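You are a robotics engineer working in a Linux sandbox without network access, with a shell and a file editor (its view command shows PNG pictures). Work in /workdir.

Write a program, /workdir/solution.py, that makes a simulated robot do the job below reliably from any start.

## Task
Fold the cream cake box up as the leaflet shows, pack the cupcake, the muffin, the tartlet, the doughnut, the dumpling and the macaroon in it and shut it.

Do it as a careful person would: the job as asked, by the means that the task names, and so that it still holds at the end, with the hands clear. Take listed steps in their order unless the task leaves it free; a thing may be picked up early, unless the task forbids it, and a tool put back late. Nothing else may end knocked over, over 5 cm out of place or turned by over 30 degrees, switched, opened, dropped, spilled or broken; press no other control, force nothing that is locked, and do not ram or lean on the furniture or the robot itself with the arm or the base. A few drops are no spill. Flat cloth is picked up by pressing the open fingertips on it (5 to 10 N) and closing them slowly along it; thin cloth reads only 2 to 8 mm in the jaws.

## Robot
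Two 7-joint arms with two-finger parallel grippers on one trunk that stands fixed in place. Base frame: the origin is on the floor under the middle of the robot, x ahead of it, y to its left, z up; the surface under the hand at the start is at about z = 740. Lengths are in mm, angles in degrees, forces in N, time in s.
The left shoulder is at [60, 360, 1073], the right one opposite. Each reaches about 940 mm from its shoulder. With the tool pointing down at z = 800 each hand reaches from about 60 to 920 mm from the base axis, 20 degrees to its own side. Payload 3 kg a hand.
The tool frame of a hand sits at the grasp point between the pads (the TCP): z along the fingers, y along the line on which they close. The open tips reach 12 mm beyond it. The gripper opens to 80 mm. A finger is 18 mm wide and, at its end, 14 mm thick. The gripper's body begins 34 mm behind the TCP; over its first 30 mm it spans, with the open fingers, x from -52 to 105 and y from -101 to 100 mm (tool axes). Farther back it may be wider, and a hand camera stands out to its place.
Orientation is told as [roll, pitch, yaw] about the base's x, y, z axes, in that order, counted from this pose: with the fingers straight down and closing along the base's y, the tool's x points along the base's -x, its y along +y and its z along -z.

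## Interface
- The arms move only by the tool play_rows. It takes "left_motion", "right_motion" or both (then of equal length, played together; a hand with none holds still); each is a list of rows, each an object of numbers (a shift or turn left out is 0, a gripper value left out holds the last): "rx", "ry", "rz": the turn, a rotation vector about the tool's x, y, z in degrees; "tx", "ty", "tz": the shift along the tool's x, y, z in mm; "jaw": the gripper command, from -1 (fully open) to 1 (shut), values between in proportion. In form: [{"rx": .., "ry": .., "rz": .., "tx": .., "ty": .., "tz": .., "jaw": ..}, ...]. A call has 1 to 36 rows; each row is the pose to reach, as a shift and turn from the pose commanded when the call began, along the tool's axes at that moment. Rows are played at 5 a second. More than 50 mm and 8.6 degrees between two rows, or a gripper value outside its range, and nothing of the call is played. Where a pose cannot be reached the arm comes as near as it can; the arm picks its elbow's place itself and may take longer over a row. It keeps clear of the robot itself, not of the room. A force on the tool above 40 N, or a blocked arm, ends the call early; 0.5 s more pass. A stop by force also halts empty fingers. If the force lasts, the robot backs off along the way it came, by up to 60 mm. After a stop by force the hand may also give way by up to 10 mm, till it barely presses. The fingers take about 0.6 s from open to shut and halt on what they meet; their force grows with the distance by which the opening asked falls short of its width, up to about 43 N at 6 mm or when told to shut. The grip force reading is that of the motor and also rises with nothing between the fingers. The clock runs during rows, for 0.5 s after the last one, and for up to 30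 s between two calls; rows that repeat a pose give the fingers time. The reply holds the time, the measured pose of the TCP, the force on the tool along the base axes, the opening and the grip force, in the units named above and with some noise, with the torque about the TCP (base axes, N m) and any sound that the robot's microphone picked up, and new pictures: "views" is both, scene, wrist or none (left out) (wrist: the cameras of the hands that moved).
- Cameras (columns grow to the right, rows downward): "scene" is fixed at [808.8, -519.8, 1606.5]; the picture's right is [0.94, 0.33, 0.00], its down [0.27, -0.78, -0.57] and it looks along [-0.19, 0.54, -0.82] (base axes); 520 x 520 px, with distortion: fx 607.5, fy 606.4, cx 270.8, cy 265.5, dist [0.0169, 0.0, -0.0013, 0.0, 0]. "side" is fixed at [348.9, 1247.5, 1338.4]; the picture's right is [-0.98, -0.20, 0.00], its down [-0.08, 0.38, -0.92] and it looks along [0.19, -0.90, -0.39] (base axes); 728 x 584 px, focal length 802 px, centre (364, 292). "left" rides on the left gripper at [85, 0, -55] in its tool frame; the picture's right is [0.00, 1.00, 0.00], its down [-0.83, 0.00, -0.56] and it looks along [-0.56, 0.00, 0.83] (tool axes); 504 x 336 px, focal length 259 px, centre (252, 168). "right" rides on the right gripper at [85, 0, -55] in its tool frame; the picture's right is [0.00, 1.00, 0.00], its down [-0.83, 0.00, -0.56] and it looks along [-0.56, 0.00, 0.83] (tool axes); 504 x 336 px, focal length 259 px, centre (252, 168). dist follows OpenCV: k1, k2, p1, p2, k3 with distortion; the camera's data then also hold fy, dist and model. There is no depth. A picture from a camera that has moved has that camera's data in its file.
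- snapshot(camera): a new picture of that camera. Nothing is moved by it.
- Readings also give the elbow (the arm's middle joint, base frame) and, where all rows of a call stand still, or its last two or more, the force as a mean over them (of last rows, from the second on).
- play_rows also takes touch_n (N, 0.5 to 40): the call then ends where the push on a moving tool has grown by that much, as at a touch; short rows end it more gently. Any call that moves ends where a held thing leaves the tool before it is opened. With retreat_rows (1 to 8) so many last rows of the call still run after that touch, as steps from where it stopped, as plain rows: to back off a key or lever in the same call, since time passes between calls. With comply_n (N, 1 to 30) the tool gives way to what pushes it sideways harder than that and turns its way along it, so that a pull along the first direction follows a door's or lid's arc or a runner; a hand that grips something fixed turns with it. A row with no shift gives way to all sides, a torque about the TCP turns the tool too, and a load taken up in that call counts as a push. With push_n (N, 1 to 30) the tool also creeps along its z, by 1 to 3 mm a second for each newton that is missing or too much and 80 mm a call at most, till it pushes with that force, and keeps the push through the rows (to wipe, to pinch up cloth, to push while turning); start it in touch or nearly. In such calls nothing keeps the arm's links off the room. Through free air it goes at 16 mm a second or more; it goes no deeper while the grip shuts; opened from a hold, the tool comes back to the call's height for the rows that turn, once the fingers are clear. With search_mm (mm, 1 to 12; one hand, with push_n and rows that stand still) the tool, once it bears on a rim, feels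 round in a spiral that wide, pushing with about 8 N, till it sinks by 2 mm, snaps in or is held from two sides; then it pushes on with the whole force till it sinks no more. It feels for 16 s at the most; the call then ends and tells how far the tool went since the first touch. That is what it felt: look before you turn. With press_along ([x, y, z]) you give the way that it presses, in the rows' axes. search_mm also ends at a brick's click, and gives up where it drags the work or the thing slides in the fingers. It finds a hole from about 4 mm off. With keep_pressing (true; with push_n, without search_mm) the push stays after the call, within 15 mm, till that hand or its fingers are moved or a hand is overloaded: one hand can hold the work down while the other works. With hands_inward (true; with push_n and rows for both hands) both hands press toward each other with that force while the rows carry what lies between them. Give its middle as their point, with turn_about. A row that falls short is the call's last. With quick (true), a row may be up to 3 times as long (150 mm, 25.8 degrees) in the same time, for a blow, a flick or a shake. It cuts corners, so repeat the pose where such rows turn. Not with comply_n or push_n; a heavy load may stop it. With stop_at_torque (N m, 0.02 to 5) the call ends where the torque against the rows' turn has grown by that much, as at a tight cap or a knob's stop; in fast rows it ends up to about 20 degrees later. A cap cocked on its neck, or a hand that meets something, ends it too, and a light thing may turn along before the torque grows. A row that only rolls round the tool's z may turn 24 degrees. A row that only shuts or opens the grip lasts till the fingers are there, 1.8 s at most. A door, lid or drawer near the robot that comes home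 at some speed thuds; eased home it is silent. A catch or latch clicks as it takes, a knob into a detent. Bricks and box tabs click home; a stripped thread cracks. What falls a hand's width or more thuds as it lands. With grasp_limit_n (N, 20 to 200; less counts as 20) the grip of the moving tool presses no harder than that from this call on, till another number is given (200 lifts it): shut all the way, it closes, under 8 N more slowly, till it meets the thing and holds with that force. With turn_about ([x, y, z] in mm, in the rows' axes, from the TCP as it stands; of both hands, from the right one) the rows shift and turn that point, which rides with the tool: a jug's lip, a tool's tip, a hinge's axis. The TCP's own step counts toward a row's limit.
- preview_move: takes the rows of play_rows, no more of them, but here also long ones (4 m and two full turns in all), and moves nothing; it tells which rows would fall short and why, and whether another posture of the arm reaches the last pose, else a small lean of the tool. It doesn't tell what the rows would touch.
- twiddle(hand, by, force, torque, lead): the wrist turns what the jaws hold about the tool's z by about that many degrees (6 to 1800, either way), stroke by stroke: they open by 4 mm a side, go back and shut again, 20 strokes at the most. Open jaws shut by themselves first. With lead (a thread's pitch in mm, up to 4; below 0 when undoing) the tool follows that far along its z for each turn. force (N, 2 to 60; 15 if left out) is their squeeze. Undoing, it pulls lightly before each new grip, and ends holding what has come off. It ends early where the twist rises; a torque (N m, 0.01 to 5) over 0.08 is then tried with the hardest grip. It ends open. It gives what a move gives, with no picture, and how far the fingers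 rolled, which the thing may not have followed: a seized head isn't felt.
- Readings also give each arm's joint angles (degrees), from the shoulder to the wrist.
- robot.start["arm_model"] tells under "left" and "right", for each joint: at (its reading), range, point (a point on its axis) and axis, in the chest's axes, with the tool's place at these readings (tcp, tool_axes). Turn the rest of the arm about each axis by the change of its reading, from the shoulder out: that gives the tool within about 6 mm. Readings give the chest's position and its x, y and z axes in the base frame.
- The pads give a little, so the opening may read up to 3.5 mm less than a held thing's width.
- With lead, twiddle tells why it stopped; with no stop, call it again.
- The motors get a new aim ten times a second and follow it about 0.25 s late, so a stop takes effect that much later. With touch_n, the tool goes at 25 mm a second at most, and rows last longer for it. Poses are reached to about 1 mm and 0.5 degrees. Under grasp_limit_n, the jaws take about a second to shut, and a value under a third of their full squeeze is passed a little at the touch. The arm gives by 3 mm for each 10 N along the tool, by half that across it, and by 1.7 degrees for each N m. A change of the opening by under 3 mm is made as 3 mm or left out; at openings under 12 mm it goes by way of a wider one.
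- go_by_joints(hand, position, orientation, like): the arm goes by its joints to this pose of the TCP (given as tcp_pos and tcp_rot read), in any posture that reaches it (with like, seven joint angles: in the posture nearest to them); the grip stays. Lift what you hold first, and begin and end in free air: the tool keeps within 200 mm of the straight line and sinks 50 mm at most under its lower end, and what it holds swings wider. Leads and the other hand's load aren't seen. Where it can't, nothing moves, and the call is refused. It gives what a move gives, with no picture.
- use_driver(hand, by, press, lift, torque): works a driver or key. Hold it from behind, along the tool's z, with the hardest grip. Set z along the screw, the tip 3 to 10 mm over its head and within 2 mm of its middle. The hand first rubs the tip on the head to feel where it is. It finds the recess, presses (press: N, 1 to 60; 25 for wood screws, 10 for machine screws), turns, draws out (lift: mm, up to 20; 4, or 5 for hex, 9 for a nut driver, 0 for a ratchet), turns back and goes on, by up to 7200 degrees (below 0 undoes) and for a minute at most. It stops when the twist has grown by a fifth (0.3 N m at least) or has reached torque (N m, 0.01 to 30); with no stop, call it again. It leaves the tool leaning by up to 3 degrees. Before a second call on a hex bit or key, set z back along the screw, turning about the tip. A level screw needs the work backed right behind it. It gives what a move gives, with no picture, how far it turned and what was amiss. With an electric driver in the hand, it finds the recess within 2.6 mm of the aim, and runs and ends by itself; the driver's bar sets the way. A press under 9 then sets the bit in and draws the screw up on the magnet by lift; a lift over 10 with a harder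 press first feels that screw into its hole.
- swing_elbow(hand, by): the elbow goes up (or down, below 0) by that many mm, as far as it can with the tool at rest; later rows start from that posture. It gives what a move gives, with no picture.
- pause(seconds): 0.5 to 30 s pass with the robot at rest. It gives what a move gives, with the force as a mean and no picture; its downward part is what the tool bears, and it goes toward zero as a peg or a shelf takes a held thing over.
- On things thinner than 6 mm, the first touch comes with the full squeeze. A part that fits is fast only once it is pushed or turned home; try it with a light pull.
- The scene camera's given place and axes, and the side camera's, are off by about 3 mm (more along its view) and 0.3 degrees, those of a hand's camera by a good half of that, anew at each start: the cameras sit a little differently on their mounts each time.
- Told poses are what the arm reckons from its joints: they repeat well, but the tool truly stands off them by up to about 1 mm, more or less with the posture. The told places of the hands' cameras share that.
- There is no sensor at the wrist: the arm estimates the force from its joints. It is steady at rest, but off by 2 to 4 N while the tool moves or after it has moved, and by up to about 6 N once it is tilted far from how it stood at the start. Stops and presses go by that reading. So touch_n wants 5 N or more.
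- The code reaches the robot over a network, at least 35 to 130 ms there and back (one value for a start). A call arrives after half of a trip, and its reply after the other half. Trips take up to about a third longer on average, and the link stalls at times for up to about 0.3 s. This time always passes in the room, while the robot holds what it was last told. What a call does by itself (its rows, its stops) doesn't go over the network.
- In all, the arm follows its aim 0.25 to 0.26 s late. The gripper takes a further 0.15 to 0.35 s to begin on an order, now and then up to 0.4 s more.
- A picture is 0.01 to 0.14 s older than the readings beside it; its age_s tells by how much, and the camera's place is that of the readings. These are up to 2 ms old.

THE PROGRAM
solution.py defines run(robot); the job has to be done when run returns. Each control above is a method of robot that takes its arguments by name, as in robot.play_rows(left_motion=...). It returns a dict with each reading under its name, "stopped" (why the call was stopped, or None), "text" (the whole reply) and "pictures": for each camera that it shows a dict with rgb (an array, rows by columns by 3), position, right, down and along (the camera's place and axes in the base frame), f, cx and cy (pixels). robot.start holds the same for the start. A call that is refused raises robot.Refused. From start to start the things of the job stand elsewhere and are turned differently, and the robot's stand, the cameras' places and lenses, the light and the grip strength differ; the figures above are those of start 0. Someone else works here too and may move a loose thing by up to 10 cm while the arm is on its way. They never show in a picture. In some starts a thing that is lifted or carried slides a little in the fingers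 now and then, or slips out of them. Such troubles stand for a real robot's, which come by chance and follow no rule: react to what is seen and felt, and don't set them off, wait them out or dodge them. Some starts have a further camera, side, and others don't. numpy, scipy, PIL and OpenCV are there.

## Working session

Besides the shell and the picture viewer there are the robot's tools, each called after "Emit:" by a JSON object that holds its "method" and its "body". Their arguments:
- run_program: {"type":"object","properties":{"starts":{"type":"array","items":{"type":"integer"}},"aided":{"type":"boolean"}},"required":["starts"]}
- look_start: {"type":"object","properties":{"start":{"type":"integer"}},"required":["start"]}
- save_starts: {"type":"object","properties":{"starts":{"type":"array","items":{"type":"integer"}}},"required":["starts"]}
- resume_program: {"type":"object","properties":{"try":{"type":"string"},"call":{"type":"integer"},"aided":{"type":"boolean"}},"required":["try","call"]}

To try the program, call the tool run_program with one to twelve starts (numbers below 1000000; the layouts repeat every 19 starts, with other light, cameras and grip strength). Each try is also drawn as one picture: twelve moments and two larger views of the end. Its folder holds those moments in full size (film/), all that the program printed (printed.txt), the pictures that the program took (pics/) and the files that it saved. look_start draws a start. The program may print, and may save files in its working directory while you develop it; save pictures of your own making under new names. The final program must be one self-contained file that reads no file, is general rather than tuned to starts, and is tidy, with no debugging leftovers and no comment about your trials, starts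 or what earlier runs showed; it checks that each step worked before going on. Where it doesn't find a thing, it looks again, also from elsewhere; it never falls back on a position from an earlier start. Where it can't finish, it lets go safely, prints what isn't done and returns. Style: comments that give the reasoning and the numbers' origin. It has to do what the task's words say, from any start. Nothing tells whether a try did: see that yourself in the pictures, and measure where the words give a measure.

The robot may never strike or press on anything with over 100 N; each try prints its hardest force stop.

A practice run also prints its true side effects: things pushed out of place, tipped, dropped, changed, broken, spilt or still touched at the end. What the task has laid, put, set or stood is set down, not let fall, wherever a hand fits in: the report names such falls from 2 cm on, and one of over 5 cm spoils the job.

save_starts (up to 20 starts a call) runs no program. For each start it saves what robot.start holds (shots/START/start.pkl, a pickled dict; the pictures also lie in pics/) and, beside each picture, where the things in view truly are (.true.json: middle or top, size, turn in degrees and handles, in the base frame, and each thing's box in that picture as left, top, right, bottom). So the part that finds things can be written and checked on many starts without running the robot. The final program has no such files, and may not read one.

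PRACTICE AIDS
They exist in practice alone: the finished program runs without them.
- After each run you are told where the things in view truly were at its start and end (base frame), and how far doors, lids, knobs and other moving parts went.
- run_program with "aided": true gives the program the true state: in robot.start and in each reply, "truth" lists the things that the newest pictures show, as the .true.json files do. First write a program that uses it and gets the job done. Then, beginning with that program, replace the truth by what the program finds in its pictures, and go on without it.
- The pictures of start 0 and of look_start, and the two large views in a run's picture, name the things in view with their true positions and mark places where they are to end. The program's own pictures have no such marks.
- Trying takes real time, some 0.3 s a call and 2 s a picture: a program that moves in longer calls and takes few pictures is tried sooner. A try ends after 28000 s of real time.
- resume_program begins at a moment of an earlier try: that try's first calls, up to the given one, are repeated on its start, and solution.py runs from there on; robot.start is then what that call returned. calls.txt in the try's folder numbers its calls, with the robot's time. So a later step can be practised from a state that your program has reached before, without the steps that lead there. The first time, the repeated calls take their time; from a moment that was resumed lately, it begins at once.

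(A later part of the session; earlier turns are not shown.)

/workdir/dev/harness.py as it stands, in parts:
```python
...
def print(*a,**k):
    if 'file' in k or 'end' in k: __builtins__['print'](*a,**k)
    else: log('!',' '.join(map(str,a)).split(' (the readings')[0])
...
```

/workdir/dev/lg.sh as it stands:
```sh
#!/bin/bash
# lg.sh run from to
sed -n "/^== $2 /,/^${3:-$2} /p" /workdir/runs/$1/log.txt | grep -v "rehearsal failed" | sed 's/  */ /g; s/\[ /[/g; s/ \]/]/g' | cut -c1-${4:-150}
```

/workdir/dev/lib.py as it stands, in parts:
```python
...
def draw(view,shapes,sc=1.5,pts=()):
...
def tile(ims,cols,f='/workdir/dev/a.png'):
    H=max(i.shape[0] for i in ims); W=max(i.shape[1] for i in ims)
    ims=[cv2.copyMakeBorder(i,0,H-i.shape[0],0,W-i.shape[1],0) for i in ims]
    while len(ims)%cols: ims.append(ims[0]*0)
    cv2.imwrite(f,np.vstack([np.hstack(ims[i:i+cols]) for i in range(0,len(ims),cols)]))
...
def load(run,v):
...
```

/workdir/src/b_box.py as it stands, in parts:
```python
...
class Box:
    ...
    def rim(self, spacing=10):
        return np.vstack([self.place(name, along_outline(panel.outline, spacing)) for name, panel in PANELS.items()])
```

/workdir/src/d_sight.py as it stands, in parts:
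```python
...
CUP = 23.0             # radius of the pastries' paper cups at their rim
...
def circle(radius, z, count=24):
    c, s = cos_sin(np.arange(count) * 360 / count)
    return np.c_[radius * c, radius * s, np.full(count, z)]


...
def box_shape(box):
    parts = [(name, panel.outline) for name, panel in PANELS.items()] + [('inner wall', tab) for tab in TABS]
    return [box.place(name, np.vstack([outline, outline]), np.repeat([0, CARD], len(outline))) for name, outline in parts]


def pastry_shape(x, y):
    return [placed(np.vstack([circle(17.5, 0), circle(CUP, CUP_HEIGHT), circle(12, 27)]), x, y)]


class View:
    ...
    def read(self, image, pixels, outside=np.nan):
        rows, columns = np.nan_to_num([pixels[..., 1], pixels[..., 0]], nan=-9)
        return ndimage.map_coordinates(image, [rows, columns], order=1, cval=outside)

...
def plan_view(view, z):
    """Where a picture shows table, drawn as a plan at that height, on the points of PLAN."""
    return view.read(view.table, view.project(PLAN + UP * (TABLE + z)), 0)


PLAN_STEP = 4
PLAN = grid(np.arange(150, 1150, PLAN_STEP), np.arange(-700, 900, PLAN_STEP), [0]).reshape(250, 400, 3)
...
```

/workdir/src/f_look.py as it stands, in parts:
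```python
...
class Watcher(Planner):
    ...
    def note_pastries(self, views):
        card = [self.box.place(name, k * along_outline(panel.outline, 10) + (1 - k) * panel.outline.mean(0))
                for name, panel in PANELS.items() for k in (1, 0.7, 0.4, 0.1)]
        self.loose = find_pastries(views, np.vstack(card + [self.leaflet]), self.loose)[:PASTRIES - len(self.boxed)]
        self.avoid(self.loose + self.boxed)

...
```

Emit:
{"method": "resume_program", "body": {"try": "105_start6", "call": 65}}

```text
start 6: the program ran to its end; ended at 134 s after 8 calls; force stops 0; side effects: order box left side is still touched; picture: runs/106_start6/film.png
truly, at the start (base frame, mm): cream cake box middle [501.0, 270.0, 741.0], turned -22.0 degrees; cupcake middle [459.0, -41.0, 754.0], turned 129.0 degrees; cream cake box inside top [501.0, 272.0, 743.0], turned -22.0 degrees; muffin middle [471.0, -146.0, 755.0], turned 15.0 degrees; tartlet middle [559.0, 19.0, 752.0], turned -137.0 degrees; doughnut middle [638.0, -84.0, 754.0], turned -11.0 degrees; dumpling middle [680.0, 31.0, 755.0], turned -80.0 degrees; macaroon middle [550.0, -185.0, 755.0], turned 46.0 degrees; cream cake box front wall middle [464.0, 179.0, 741.0], turned to -0.0 degrees (shut 90.0, open 0.0); cream cake box wall top middle [455.0, 156.0, 741.0], turned to -0.0 degrees (shut 90.0, open 0.0); cream cake box inner wall middle [446.0, 133.0, 741.0], turned to 0.0 degrees (shut 90.0, open 0.0); cream cake box right side middle [613.0, 226.0, 741.0], turned to 0.0 degrees (shut 90.0, open 0.0); cream cake box right front ear middle [575.0, 132.0, 741.0], turned to -0.0 degrees (shut 90.0, open 0.0); cream cake box left side middle [389.0, 315.0, 741.0], turned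 to 0.0 degrees (shut 90.0, open 0.0); cream cake box back wall middle [537.0, 362.0, 741.0], turned to -0.0 degrees (shut 90.0, open 0.0); cream cake box left front ear middle [351.0, 222.0, 741.0], turned to -0.0 degrees (shut 90.0, open 0.0)
truly, at the end (base frame, mm): cream cake box middle [474.0, 270.0, 742.0], turned -13.0 degrees; cupcake middle [459.0, -41.0, 754.0], turned 129.0 degrees; cream cake box inside top [474.0, 272.0, 743.0], turned -13.0 degrees; muffin middle [471.0, -146.0, 755.0], turned 15.0 degrees; tartlet middle [559.0, 19.0, 752.0], turned -137.0 degrees; doughnut middle [638.0, -84.0, 754.0], turned -11.0 degrees; dumpling middle [680.0, 31.0, 755.0], turned -80.0 degrees; macaroon middle [550.0, -185.0, 755.0], turned 46.0 degrees; cream cake box left side middle [356.0, 297.0, 741.0], turned to -0.0 degrees (shut 90.0, open 0.0); cream cake box right side middle [590.0, 244.0, 748.0], turned to 17.7 degrees (shut 90.0, open 0.0); cream cake box left front ear middle [334.0, 199.0, 742.0], turned to 0.1 degrees (shut 90.0, open 0.0); cream cake box right front ear middle [568.0, 146.0, 748.0], turned to 0.0 degrees (shut 90.0, open 0.0); cream cake box left back ear middle [378.0, 392.0, 742.0], turned to 0.1 degrees (shut 90.0, open 0.0); cream cake box right back ear middle [612.0, 339.0, 748.0], turned to 0.0 degrees (shut 90.0, open 0.0); cream cake box front wall middle [452.0, 175.0, 742.0], turned to 0.0 degrees (shut 90.0, open 0.0); cream cake box wall top middle [446.0, 150.0, 742.0], turned to -0.0 degrees (shut 90.0, open 0.0)
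truly, parts that move: cream cake box front wall turns from 90 (shut) to 0 (open) degrees: -0 at the start, -0 to -0 on the way, 0 at the end; cream cake box wall top turns from 90 (shut) to 0 (open) degrees: -0 at the start, -0 to -0 on the way, -0 at the end; cream cake box inner wall turns from 90 (shut) to 0 (open) degrees: 0 at the start, 0 to 0 on the way, -0 at the end; cream cake box right side turns from 90 (shut) to 0 (open) degrees: 0 at the start, 0 to 17.7 on the way, 17.7 at the end; cream cake box right front ear turns from 90 (shut) to 0 (open) degrees: -0 at the start, -0 to -0 on the way, 0 at the end; cream cake box left side turns from 90 (shut) to 0 (open) degrees: 0 at the start, 0 to 0 on the way, -0 at the end; cream cake box back wall turns from 90 (shut) to 0 (open) degrees: -0 at the start, -0 to -0 on the way, -0 at the end; cream cake box left front ear turns from 90 (shut) to 0 (open) degrees: -0 at the start, -0 to 0.1 on the way, 0.1 at the end
```

```bash
cd /workdir && cat runs/106*/log.txt | sed 's/  */ /g' | cut -c1-170
```

```text
 r 119.7 [110.5 -30.3 13.9] e [ 0.9 -0.3 1.2] F [0.5 0. 2.6] w 76.0 0.0 | oF [ 4.5 4.3 25.9]
 r 121.3 [103.5 -30.3 13.4] e [ 1.9 -0.3 0.3] F [4.9 0.1 3.1] w 76.4 2.3 | oF [ 4.2 3.9 25.9]
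 r 122.7 [102.2 -30.4 13.4] e [ 8.1 -1.8 1.3] F [15.5 -1.2 1.9] w 77.7 7.1 | oF [-9.9 1.6 22.6]
 l 122.7 [-120. -30. 17.7] e [-2.8 -0.7 5.1] F [-9.9 1.6 22.6] w 0.0 29.4 | oF [15.5 -1.2 1.9]
 r 123.5 [102. -30.4 13.3] e [ 9. -1.9 1.4] F [18.8 -0.8 1.3] w 78.1 9.1 | oF [-10.9 3.5 29.2]
 l 123.5 [-120.1 -30. 17.6] e [-3.1 -0.8 6.7] F [-10.9 3.5 29.2] w 0.0 29.9 | oF [18.8 -0.8 1.3]
! [ 93. -28.5 11.9] 2.6 76.0 pad [130.4 -28.5 -1.8]
! [ 92.6 -28.5 14. ] 1.0 76.0 pad [130.4 -28.5 1.4]
! [ 91.9 -28.5 15.8] -1.1 76.0 pad [130.1 -28.5 4.5]
! [ 91. -28.5 17.5] -3.3 76.0 pad [129.6 -28.5 7.7]
! [ 89.9 -28.5 19.1] -5.4 76.0 pad [128.9 -28.5 10.8]
! [ 88.7 -28.5 20.6] -7.6 76.0 pad [128. -28.5 13.8]
 r 127.6 [ 73.4 -28.4 38.4] e [-0.2 0.1 -0.1] F [ 0.1 -0.2 0.6] w 76.0 0.0 | oF [-9.9 2.6 28.6]
 l 133.1 [-120.1 -30.1 17.6] e [ 2.2 -0.5 7.1] F [ 2.3 2.8 26.9] w 0.0 30.1 | oF [-1.4 -1. 0.8]
 r 133.1 [ 97.2 -30.2 39.3] e [ 0. -0.2 -1. ] F [-1.4 -1. 0.8] w 76.0 0.1 | oF [ 2.3 2.8 26.9]
 r 134.1 [110. -30.8 40.5] e [ 0.3 -0.8 0.2] F [-0.2 -1.3 -0.3] w 76.0 0.2 | oF [ 2.1 3. 26.6]
```

```bash
cd /workdir; cat > dev/t.py <<'E'
exec(open('/workdir/dev/lib.py').read())
ims=[]
for r,v in (('105_start5',29),('105_start6',25)):
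    s,V,T=load(r,v); old=s.loose; s.note_pastries(V); print(np.array(old).round().tolist(),np.array(s.loose).round().tolist())
    ims+=[draw(x,[pastry_shape(*p) for p in old],1) for x in V]
s,V,T=load('105_start8',82)
ims+=[draw(x,[box_shape(s.box)],1) for x in V[1:]]
tile(ims,3)
E
python3 dev/t.py
```

```text
[[610.0, -64.0], [606.0, -160.0], [650.0, -256.0], [470.0, -136.0], [446.0, -232.0], [466.0, -92.0]] [[610.0, -64.0], [650.0, -256.0], [606.0, -160.0], [470.0, -136.0], [446.0, -232.0]]
[[558.0, 20.0], [678.0, 28.0], [458.0, -36.0], [474.0, -148.0], [550.0, -184.0], [642.0, -92.0]] [[682.0, 28.0], [642.0, -92.0], [474.0, -148.0], [558.0, 20.0], [550.0, -184.0]]
```

View /workdir/dev/a.png

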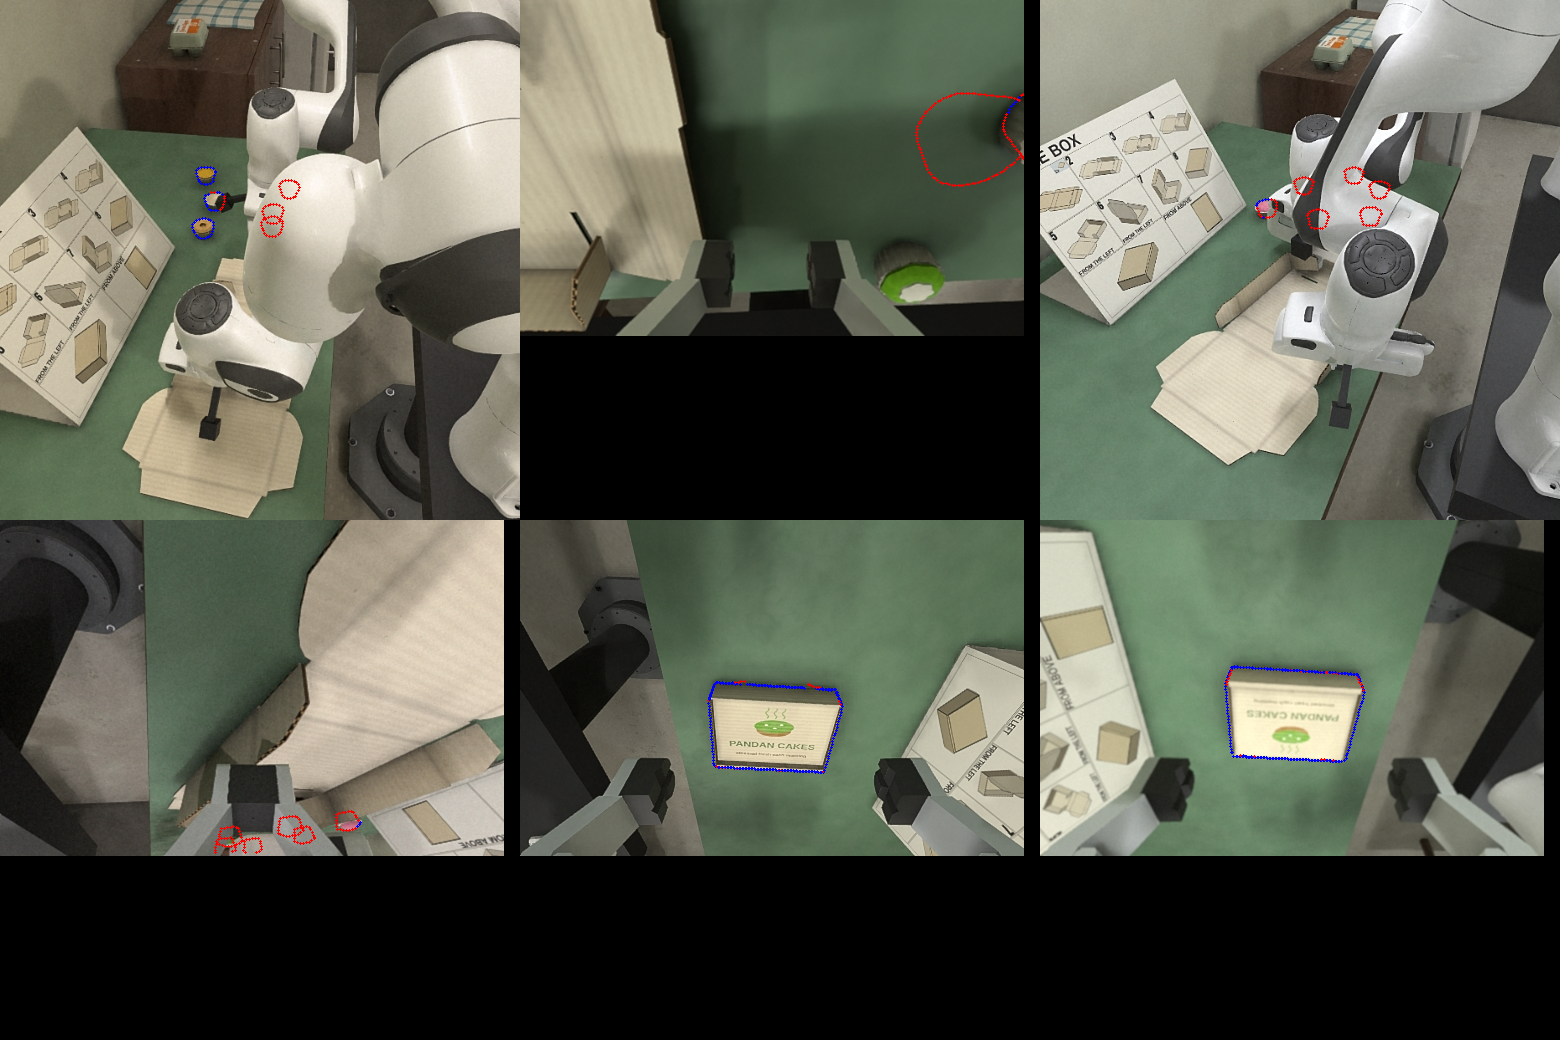

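```bash
cd /workdir && grep -h "FOOD ERR" runs/105*/log.txt | sed 's/.*FOOD ERR//; s/ real.*//' | sort | uniq -c; cat > dev/t.py <<'E'
exec(open('/workdir/dev/lib.py').read())
s,V,T=load('105_start5',28)
radius = np.hypot(*(np.mgrid[-8:9, -8:9] * PLAN_STEP))
disc, ring = (mask / mask.sum() for mask in (radius <= CUP - 5, (radius >= CUP + 3) & (radius <= CUP + 9)))
for p in [(354,-88),(466,-92),(470,-136)]:
    i=np.unravel_index(np.argmin(np.linalg.norm(PLAN[...,:2]-p,axis=2)),PLAN.shape[:2])
    print(p,[(round(float(cv2.filter2D(plan_view(v,22),-1,ring)[i]),2),round(float(cv2.filter2D(plan_view(v,22),-1,disc)[i]),2)) for v in V])
tile([draw(x,[pastry_shape(354,-88),pastry_shape(466,-92)],1) for x in V]+[cv2.cvtColor((x.table*255).astype(np.uint8),8) for x in V],3)
E
python3 dev/t.py
```

```text
      2  [('cupcake', 112)]
      9  [('cupcake', 116)]
      1  [('cupcake', 221)]
      1  [('cupcake', 49)]
      1  [('cupcake', 56)]
      1  [('cupcake', 69)]
      2  [('doughnut', 52)]
      1  [('doughnut', 53)]
      1  [('doughnut', 83), ('dumpling', 55)]
      1  [('dumpling', 147)]
      1  [('dumpling', 50)]
      1  [('macaroon', 49)]
      1  [('macaroon', 56)]
      1  [('macaroon', 57)]
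      1  [('muffin', 51)]
      1  [('muffin', 54)]
      1  [('muffin', 56)]
      1  [('tartlet', 302)]
      1  [('tartlet', 54)]
      1  [('tartlet', 57)]
(354, -88) [(0.0, 0.0), (0.45, 0.07), (0.33, -0.0)]
(466, -92) [(-0.0, -0.0), (0.71, 0.02), (0.3, 0.0)]
(470, -136) [(0.0, 0.0), (0.03, 0.0), (-0.0, 0.0)]
```

View /workdir/dev/a.png

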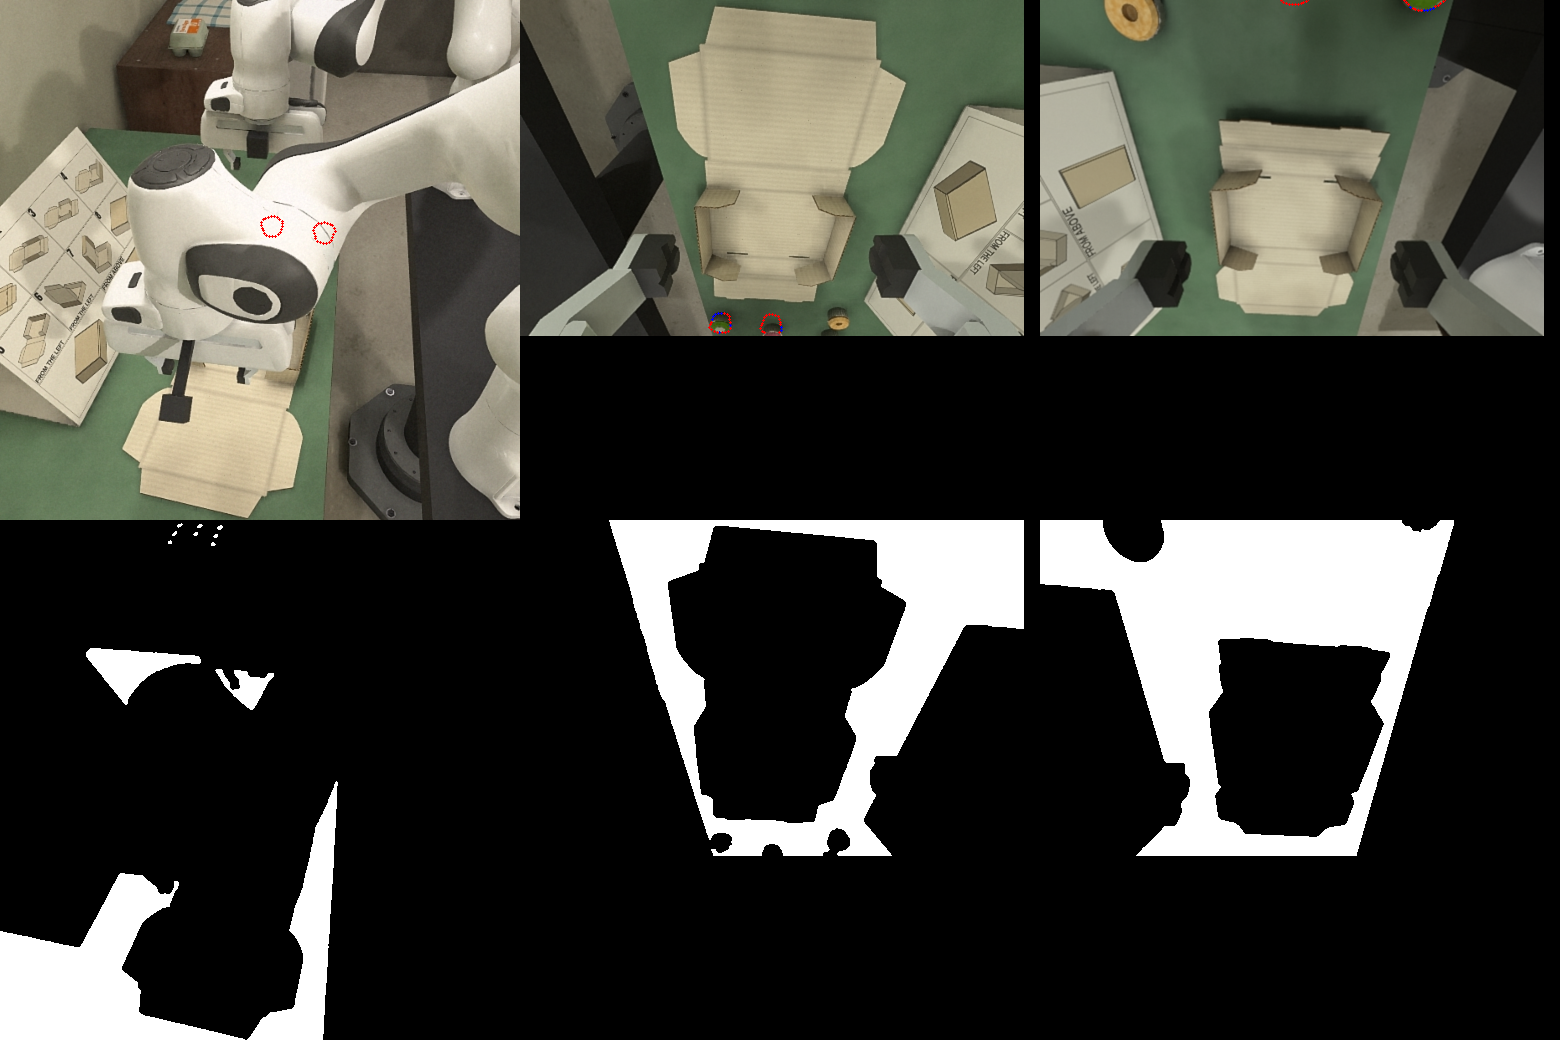

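```bash
cd /workdir && f() { dev/lg.sh $1 $2 $2 200 | grep '^ r' | sed 's/| oF.*//; s/^ r [0-9.]* //' | awk -F'[][]' '{split($2,p," "); split($4,e," "); split($6,F," "); printf "z%.0f/%.0f v%.0f F%.0f,%.0f; ", p[3]-12,p[3]-e[3]-12,p[2],F[2],F[3]}' | cut -c1-${3:-520}; echo; }; for a in "105_start0 14" "105_start0 15" "105_start3 12" "105_start6 21" "105_start8 13"; do echo $a; f $a; done
```

```text
105_start0 14
z24/24 v-198 F-1,2; z51/47 v-65 F-1,8; z48/44 v-65 F-1,8; z46/41 v-66 F-1,10; z46/38 v-65 F-2,17; z46/35 v-64 F-3,23; z45/32 v-63 F-3,28; z46/41 v-65 F-1,10; z46/38 v-65 F-2,16; z45/35 v-64 F-3,22; z45/32 v-62 F-3,28; z46/41 v-65 F-0,10; z45/38 v-65 F-2,16; z45/35 v-64 F-3,22; z45/32 v-63 F-4,29; z46/41 v-65 F-0,10; z45/38 v-65 F-2,16; z45/35 v-64 F-3,22; z45/32 v-63 F-3,28; z46/41 v-65 F0,10; z45/38 v-65 F-1,16; z45/35 v-64 F-2,22; z45/32 v-63 F-2,28; z45/41 v-65 F1,10; z45/38 v-65 F0,16; z45/35 v-64 F-2,23; 

105_start0 15
z48/47 v-67 F-2,6; z47/44 v-67 F-3,9; z45/41 v-67 F-4,11; z44/38 v-66 F-4,15; z39/35 v-65 F-2,11; z38/32 v-65 F-2,16; z35/29 v-63 F-3,17; z28/24 v-63 F-1,10; z24/20 v-63 F-1,12; z19/16 v-63 F-2,10; z14/11 v-64 F-2,10; z9/6 v-64 F-1,8; z5/3 v-64 F-0,2; z7/7 v-72 F-3,3; z7/7 v-74 F1,0; z4/-1 v-74 F-4,12; z7/8 v-66 F-3,0; z46/34 v-74 F-0,27; 

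105_start3 12
z22/22 v-200 F2,1; z52/47 v-66 F1,6; z49/44 v-65 F1,6; z46/41 v-66 F1,6; z44/38 v-66 F1,8; z40/35 v-65 F0,6; z38/32 v-65 F-1,8; z36/29 v-64 F-2,10; z31/24 v-64 F0,9; z26/20 v-63 F2,7; z22/16 v-64 F1,8; z16/11 v-64 F2,6; z11/6 v-64 F0,6; z6/3 v-64 F3,2; z8/7 v-71 F5,1; z7/7 v-74 F4,-1; z5/-1 v-74 F-5,10; z8/8 v-67 F0,-1; z46/34 v-75 F-1,21; 

105_start6 21
z25/24 v-199 F0,1; z52/47 v-66 F1,6; z49/44 v-65 F1,6; z46/41 v-65 F0,6; z45/38 v-65 F-1,10; z45/35 v-64 F-2,16; z45/32 v-62 F-2,19; z45/29 v-62 F-2,26; z45/38 v-65 F-0,11; z45/35 v-64 F-2,16; z45/32 v-63 F-2,20; z45/29 v-62 F-2,25; z45/38 v-65 F-0,12; z45/35 v-64 F-2,17; z45/32 v-63 F-2,20; z45/29 v-62 F-2,26; z45/38 v-65 F-1,13; z45/35 v-64 F-2,18; z45/32 v-63 F-2,22; z45/29 v-61 F-2,26; z45/38 v-64 F-1,12; z45/35 v-64 F-2,17; z45/32 v-63 F-2,20; z45/29 v-61 F-1,27; z45/38 v-65 F1,12; z45/35 v-64 F-1,17; 

105_start8 13
z23/23 v-199 F1,1; z51/47 v-65 F1,7; z48/44 v-66 F1,7; z46/41 v-65 F1,8; z44/38 v-65 F-0,10; z44/35 v-64 F-1,16; z44/32 v-62 F-2,21; z35/29 v-63 F-1,8; z31/24 v-63 F0,9; z25/20 v-63 F1,9; z20/16 v-64 F0,7; z16/11 v-64 F-1,10; z11/6 v-64 F-1,8; z8/3 v-64 F-1,9; z10/7 v-69 F4,3; z9/7 v-73 F4,3; z9/-1 v-73 F-3,19; z8/8 v-67 F-1,-1; z46/34 v-74 F-2,25; 
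```

```bash
cd /workdir && cat > dev/t.py <<'E'
import pickle,glob
for r in ('105_start0','105_start3','105_start5','105_start6','105_start7','105_start8'):
    o=[]
    for v in range(10,32):
        try: d=pickle.load(open(f'/workdir/runs/{r}/v{v:03}.pkl','rb'))
        except: break
        T=d['T']; x=' '.join(f"{k[0]}{T[k]['now']}" for k in ('left side','right side') if k in T and T[k]['now']>60)
        if x: o.append(f"v{v} {x}")
    print(r,'; '.join(o))
E
python3 dev/t.py; dev/lg.sh 105_start6 8 9 130 | grep -v confirm
```

```text
105_start0 v15 r83.2; v17 l85.3; v19 r83.2; v21 l80.9; v23 r80.1; v29 l80.7
105_start3 v11 r83.0; v13 l85.1; v15 l80.4 r83.0; v17 l80.4 r79.6; v19 r79.6; v21 r78.9; v23 r78.9; v25 l80.7; v27 l89.0 r88.9; v29 l89.0; v31 r88.5
105_start5 v15 r83.1; v17 l86.1; v19 r83.1; v21 l81.6; v23 r78.8; v25 r78.8; v27 r78.8; v29 r78.8; v31 l80.5
105_start6 v19 r83.4; v21 l83.0; v23 r83.4; v25 l78.3 r78.4; v27 l78.3; v29 r78.4; v31 l79.2 r78.9
105_start7 v19 r84.4; v21 l83.4; v23 l78.3 r84.4; v25 l78.3 r84.3; v27 l78.3 r84.3; v29 l78.3
105_start8 v13 r83.8; v15 l85.2; v17 r83.8; v19 l80.1 r79.2; v21 r79.2; v27 l80.6; v29 l88.7 r88.7; v31 r88.7
== 8 fold_side RS
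 l 291.1 [-79.5 -59.8 27.5] e [0.5 0.2 0.7] F [-1.1 -0.4 -1.2] w 0.0 30.6 | oF [0.5 -1. -0.2]
 l 297.9 [-79.3 -60.1 15.2] e [2.9 -0.5 7.2] F [1.5 0.4 20.1] w 0.0 30.8 | oF [0.4 -0.1 0.6]
 l 298.9 [-79.3 -60.1 15.1] e [3.7 -0.6 9.4] F [0.3 1.2 26.] w 0.0 30.8 | oF [0.4 -0.1 0.6]
 PAIR ('right', 180, 0) [151. -52. 74.] hold ('left', -30, 0) (-80, -60) 2.6 s cpu
 r 311.5 [80.2 -52.7 36.3] e [3. -0.7 5.8] F [4.1 -3.2 8.3] w 0.0 32.6 | oF [0.3 1. 26.]
 r 319.1 [128.6 -52.2 45.4] e [-1.2 -0.2 0.1] F [-0.9 -0.8 1.6] w 0.0 32.1 | oF [0.1 0.4 25.5]
 l 320.8 [-79.8 -60.1 22.8] e [-0.1 0.1 -0.3] F [0.2 -0.8 -2.2] w 0.0 30.9 | oF [-0.7 -0.9 1.6]
8 fold_side RS t331 v18: RS=83 RFE=-6 RBE=-8 real 399
== 9 fold_side LS
 l 343.6 [69.3 105.7 29.4] e [-0.7 1. -0.2] F [-0.5 1.9 0.5] w 0.0 32.5 | oF [-0.2 -0.2 1.4]
 l 351.3 [69.9 105.3 17.8] e [2.1 1.1 6.9] F [0. 0. 18.7] w 0.0 32.0 | oF [0.3 -0.6 0.4]
 l 352.4 [69.8 105.3 17.7] e [3. 1.3 9.8] F [-0.1 0.2 26.6] w 0.0 32.9 | oF [0.3 -0.6 0.4]
 PAIR ('right', 90, 0) [-160. 52. 74.] hold ('left', 90, 35) (70, 105) 4.2 s cpu
 r 366.0 [-85.4 50.5 36.4] e [-3. -1.5 5.9] F [-6.1 -7.4 10.9] w 0.0 32.9 | oF [0.7 0.9 25.9]
 r 373.7 [-137. 49.7 45.3] e [-2. -2.3 -0.] F [1.2 0.5 -0.9] w 0.0 32.2 | oF [0.5 0.3 26.1]
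 l 375.3 [69.8 106. 25.] e [-0.2 0.7 -0.7] F [-0.7 1.9 -2.3] w 0.0 32.5 | oF [1.1 0.7 -1.1]
9 fold_side LS t388 v20: LS=83 real 459
```

```bash
cd /workdir && cat > dev/t.py <<'E'
exec(open('/workdir/dev/lib.py').read())
for r,vs in (('105_start6',(4,6,8,34,36,38)),('105_start7',(4,6,8,24,26))):
    for v in vs:
        s,V,T=load(r,v); b=T['cream cake box']; p=load(r,v-1)[0].box
        print(r,v,p.origin[:2],round(p.yaw),'want',s.box.origin[:2],round(s.box.yaw),'got',b['centre'][:2],b['yaw'])
def top(s):
    im=np.full((500,640,3),255,np.uint8); f=lambda p:(int(400-p[1]/2),int(600-p[0]/2))
    cv2.polylines(im,[np.array([f(p) for p in s.table])],True,(0,160,0))
    for p in s.things: cv2.circle(im,f(p),1,(0,0,255))
    for p in s.box.rim(): cv2.circle(im,f(p),1,(0,0,0))
    return im
tile([top(load('105_start6',31)[0]),top(load('105_start7',23)[0])],2)
E
python3 dev/t.py; tail -12 runs/105_start7/log.txt | sed 's/  */ /g' | cut -c1-250
```

```text
105_start6 4 [500.3 269.9] -22 want [460.3 269.9] 2 got [475.0, 265.0] -17.0
105_start6 6 [474.9 264.1] -17 want [474.9 264.1] 7 got [473.0, 257.0] -16.0
105_start6 8 [472.7 256.6] -16 want [472.7 276.6] 0 got [474.0, 271.0] -13.0
105_start6 34 [458.4 268.7] -12 want [438.4 248.7] -4 got [444.0, 254.0] -9.0
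105_start6 36 [443.4 253.7] -9 want [463.4 273.7] -1 got [459.0, 272.0] -4.0
105_start6 38 [459.1 271.2] -5 want [499.1 271.2] 11 got [483.0, 272.0] 1.0
105_start7 4 [522.1 244.2] 43 want [462.1 304.2] -5 got [500.0, 286.0] 29.0
105_start7 6 [500.2 285.5] 29 want [460.2 305.5] -3 got [481.0, 298.0] 22.0
105_start7 8 [481.  297.7] 23 want [461.  317.7] -1 got [476.0, 312.0] 17.0
105_start7 24 [474.9 310.5] 18 want [434.9 310.5] 2 got [449.0, 316.0] 12.0
105_start7 26 [448.7 315.3] 12 want [428.7 315.3] -4 got [440.0, 320.0] 9.0
 (rehearsal failed) [('l', [32, 227, 235], -99, 0), ('r', [-36, -197, 235], 81, 0)] 4 rows left hand : row 2, 3, 4 (row 2: joint 5, 6 at its end (1 is at the shoulder); short by 150.0 mm and 33.0 degrees; another posture of the arm reaches the last p
 (rehearsal failed) [('r', [-36, -197, 235], 81, 0), ('l', [32, 227, 235], -99, 0)] 4 rows left hand : row 4 (row 4: joint 5, 6 at its end (1 is at the shoulder); short by 150.0 mm and 33.0 degrees; another posture of the arm reaches the last pose)
 (rehearsal failed) [('l', [32, 227, 235], -99, 0), ('r', [-36, -197, 235], 81, 0)] 5 rows left hand : row 2, 3, 4, 5 (row 2: joint 5, 6 at its end (1 is at the shoulder); short by 131.0 mm and 39.0 degrees; another posture of the arm reaches the las
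 (rehearsal failed) [('r', [-36, -197, 235], 81, 0), ('l', [32, 227, 235], -99, 0)] 5 rows left hand : row 2, 3, 4, 5 (row 2: joint 5, 6 at its end (1 is at the shoulder); short by 131.0 mm and 39.0 degrees; another posture of the arm reaches the las
 (rehearsal failed) [('l', [32, 227, 235], -99, 0), ('r', [-36, -197, 235], 81, 0)] 7 rows left hand : row 5, 6, 7 (row 5: joint 5, 6 at its end (1 is at the shoulder); short by 150.0 mm and 33.0 degrees; another posture of the arm reaches the last p
 (rehearsal failed) [('r', [-36, -197, 235], 81, 0), ('l', [32, 227, 235], -99, 0)] 7 rows left hand : row 7 (row 7: joint 5, 6 at its end (1 is at the shoulder); short by 150.0 mm and 33.0 degrees; another posture of the arm reaches the last pose)
 (rehearsal failed) [('l', [32, 227, 235], -99, 0), ('r', [-36, -197, 235], 81, 0)] 8 rows left hand : row 2, 3, 4, 5, 6, 7, 8 (row 2: joint 5, 6 at its end (1 is at the shoulder); short by 131.0 mm and 39.0 degrees; another posture of the arm reache
 (rehearsal failed) [('r', [-36, -197, 235], 81, 0), ('l', [32, 227, 235], -99, 0)] 8 rows left hand : row 2, 3, 4, 5, 6, 7, 8 (row 2: joint 5, 6 at its end (1 is at the shoulder); short by 131.0 mm and 39.0 degrees; another posture of the arm reache
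 (rehearsal failed) [('l', [32, 227, 235], -99, 0), ('r', [-36, -197, 235], 81, 0)] 8 rows left hand : row 5, 6, 7, 8 (row 5: joint 5, 6 at its end (1 is at the shoulder); short by 131.0 mm and 39.0 degrees; another posture of the arm reaches the las
 (rehearsal failed) [('r', [-36, -197, 235], 81, 0), ('l', [32, 227, 235], -99, 0)] 8 rows left hand : row 5, 6, 7, 8 (row 5: joint 5, 6 at its end (1 is at the shoulder); short by 131.0 mm and 39.0 degrees; another posture of the arm reaches the las
! Looking again: the hands bar each other
! UNFINISHED the work cannot be seen
```

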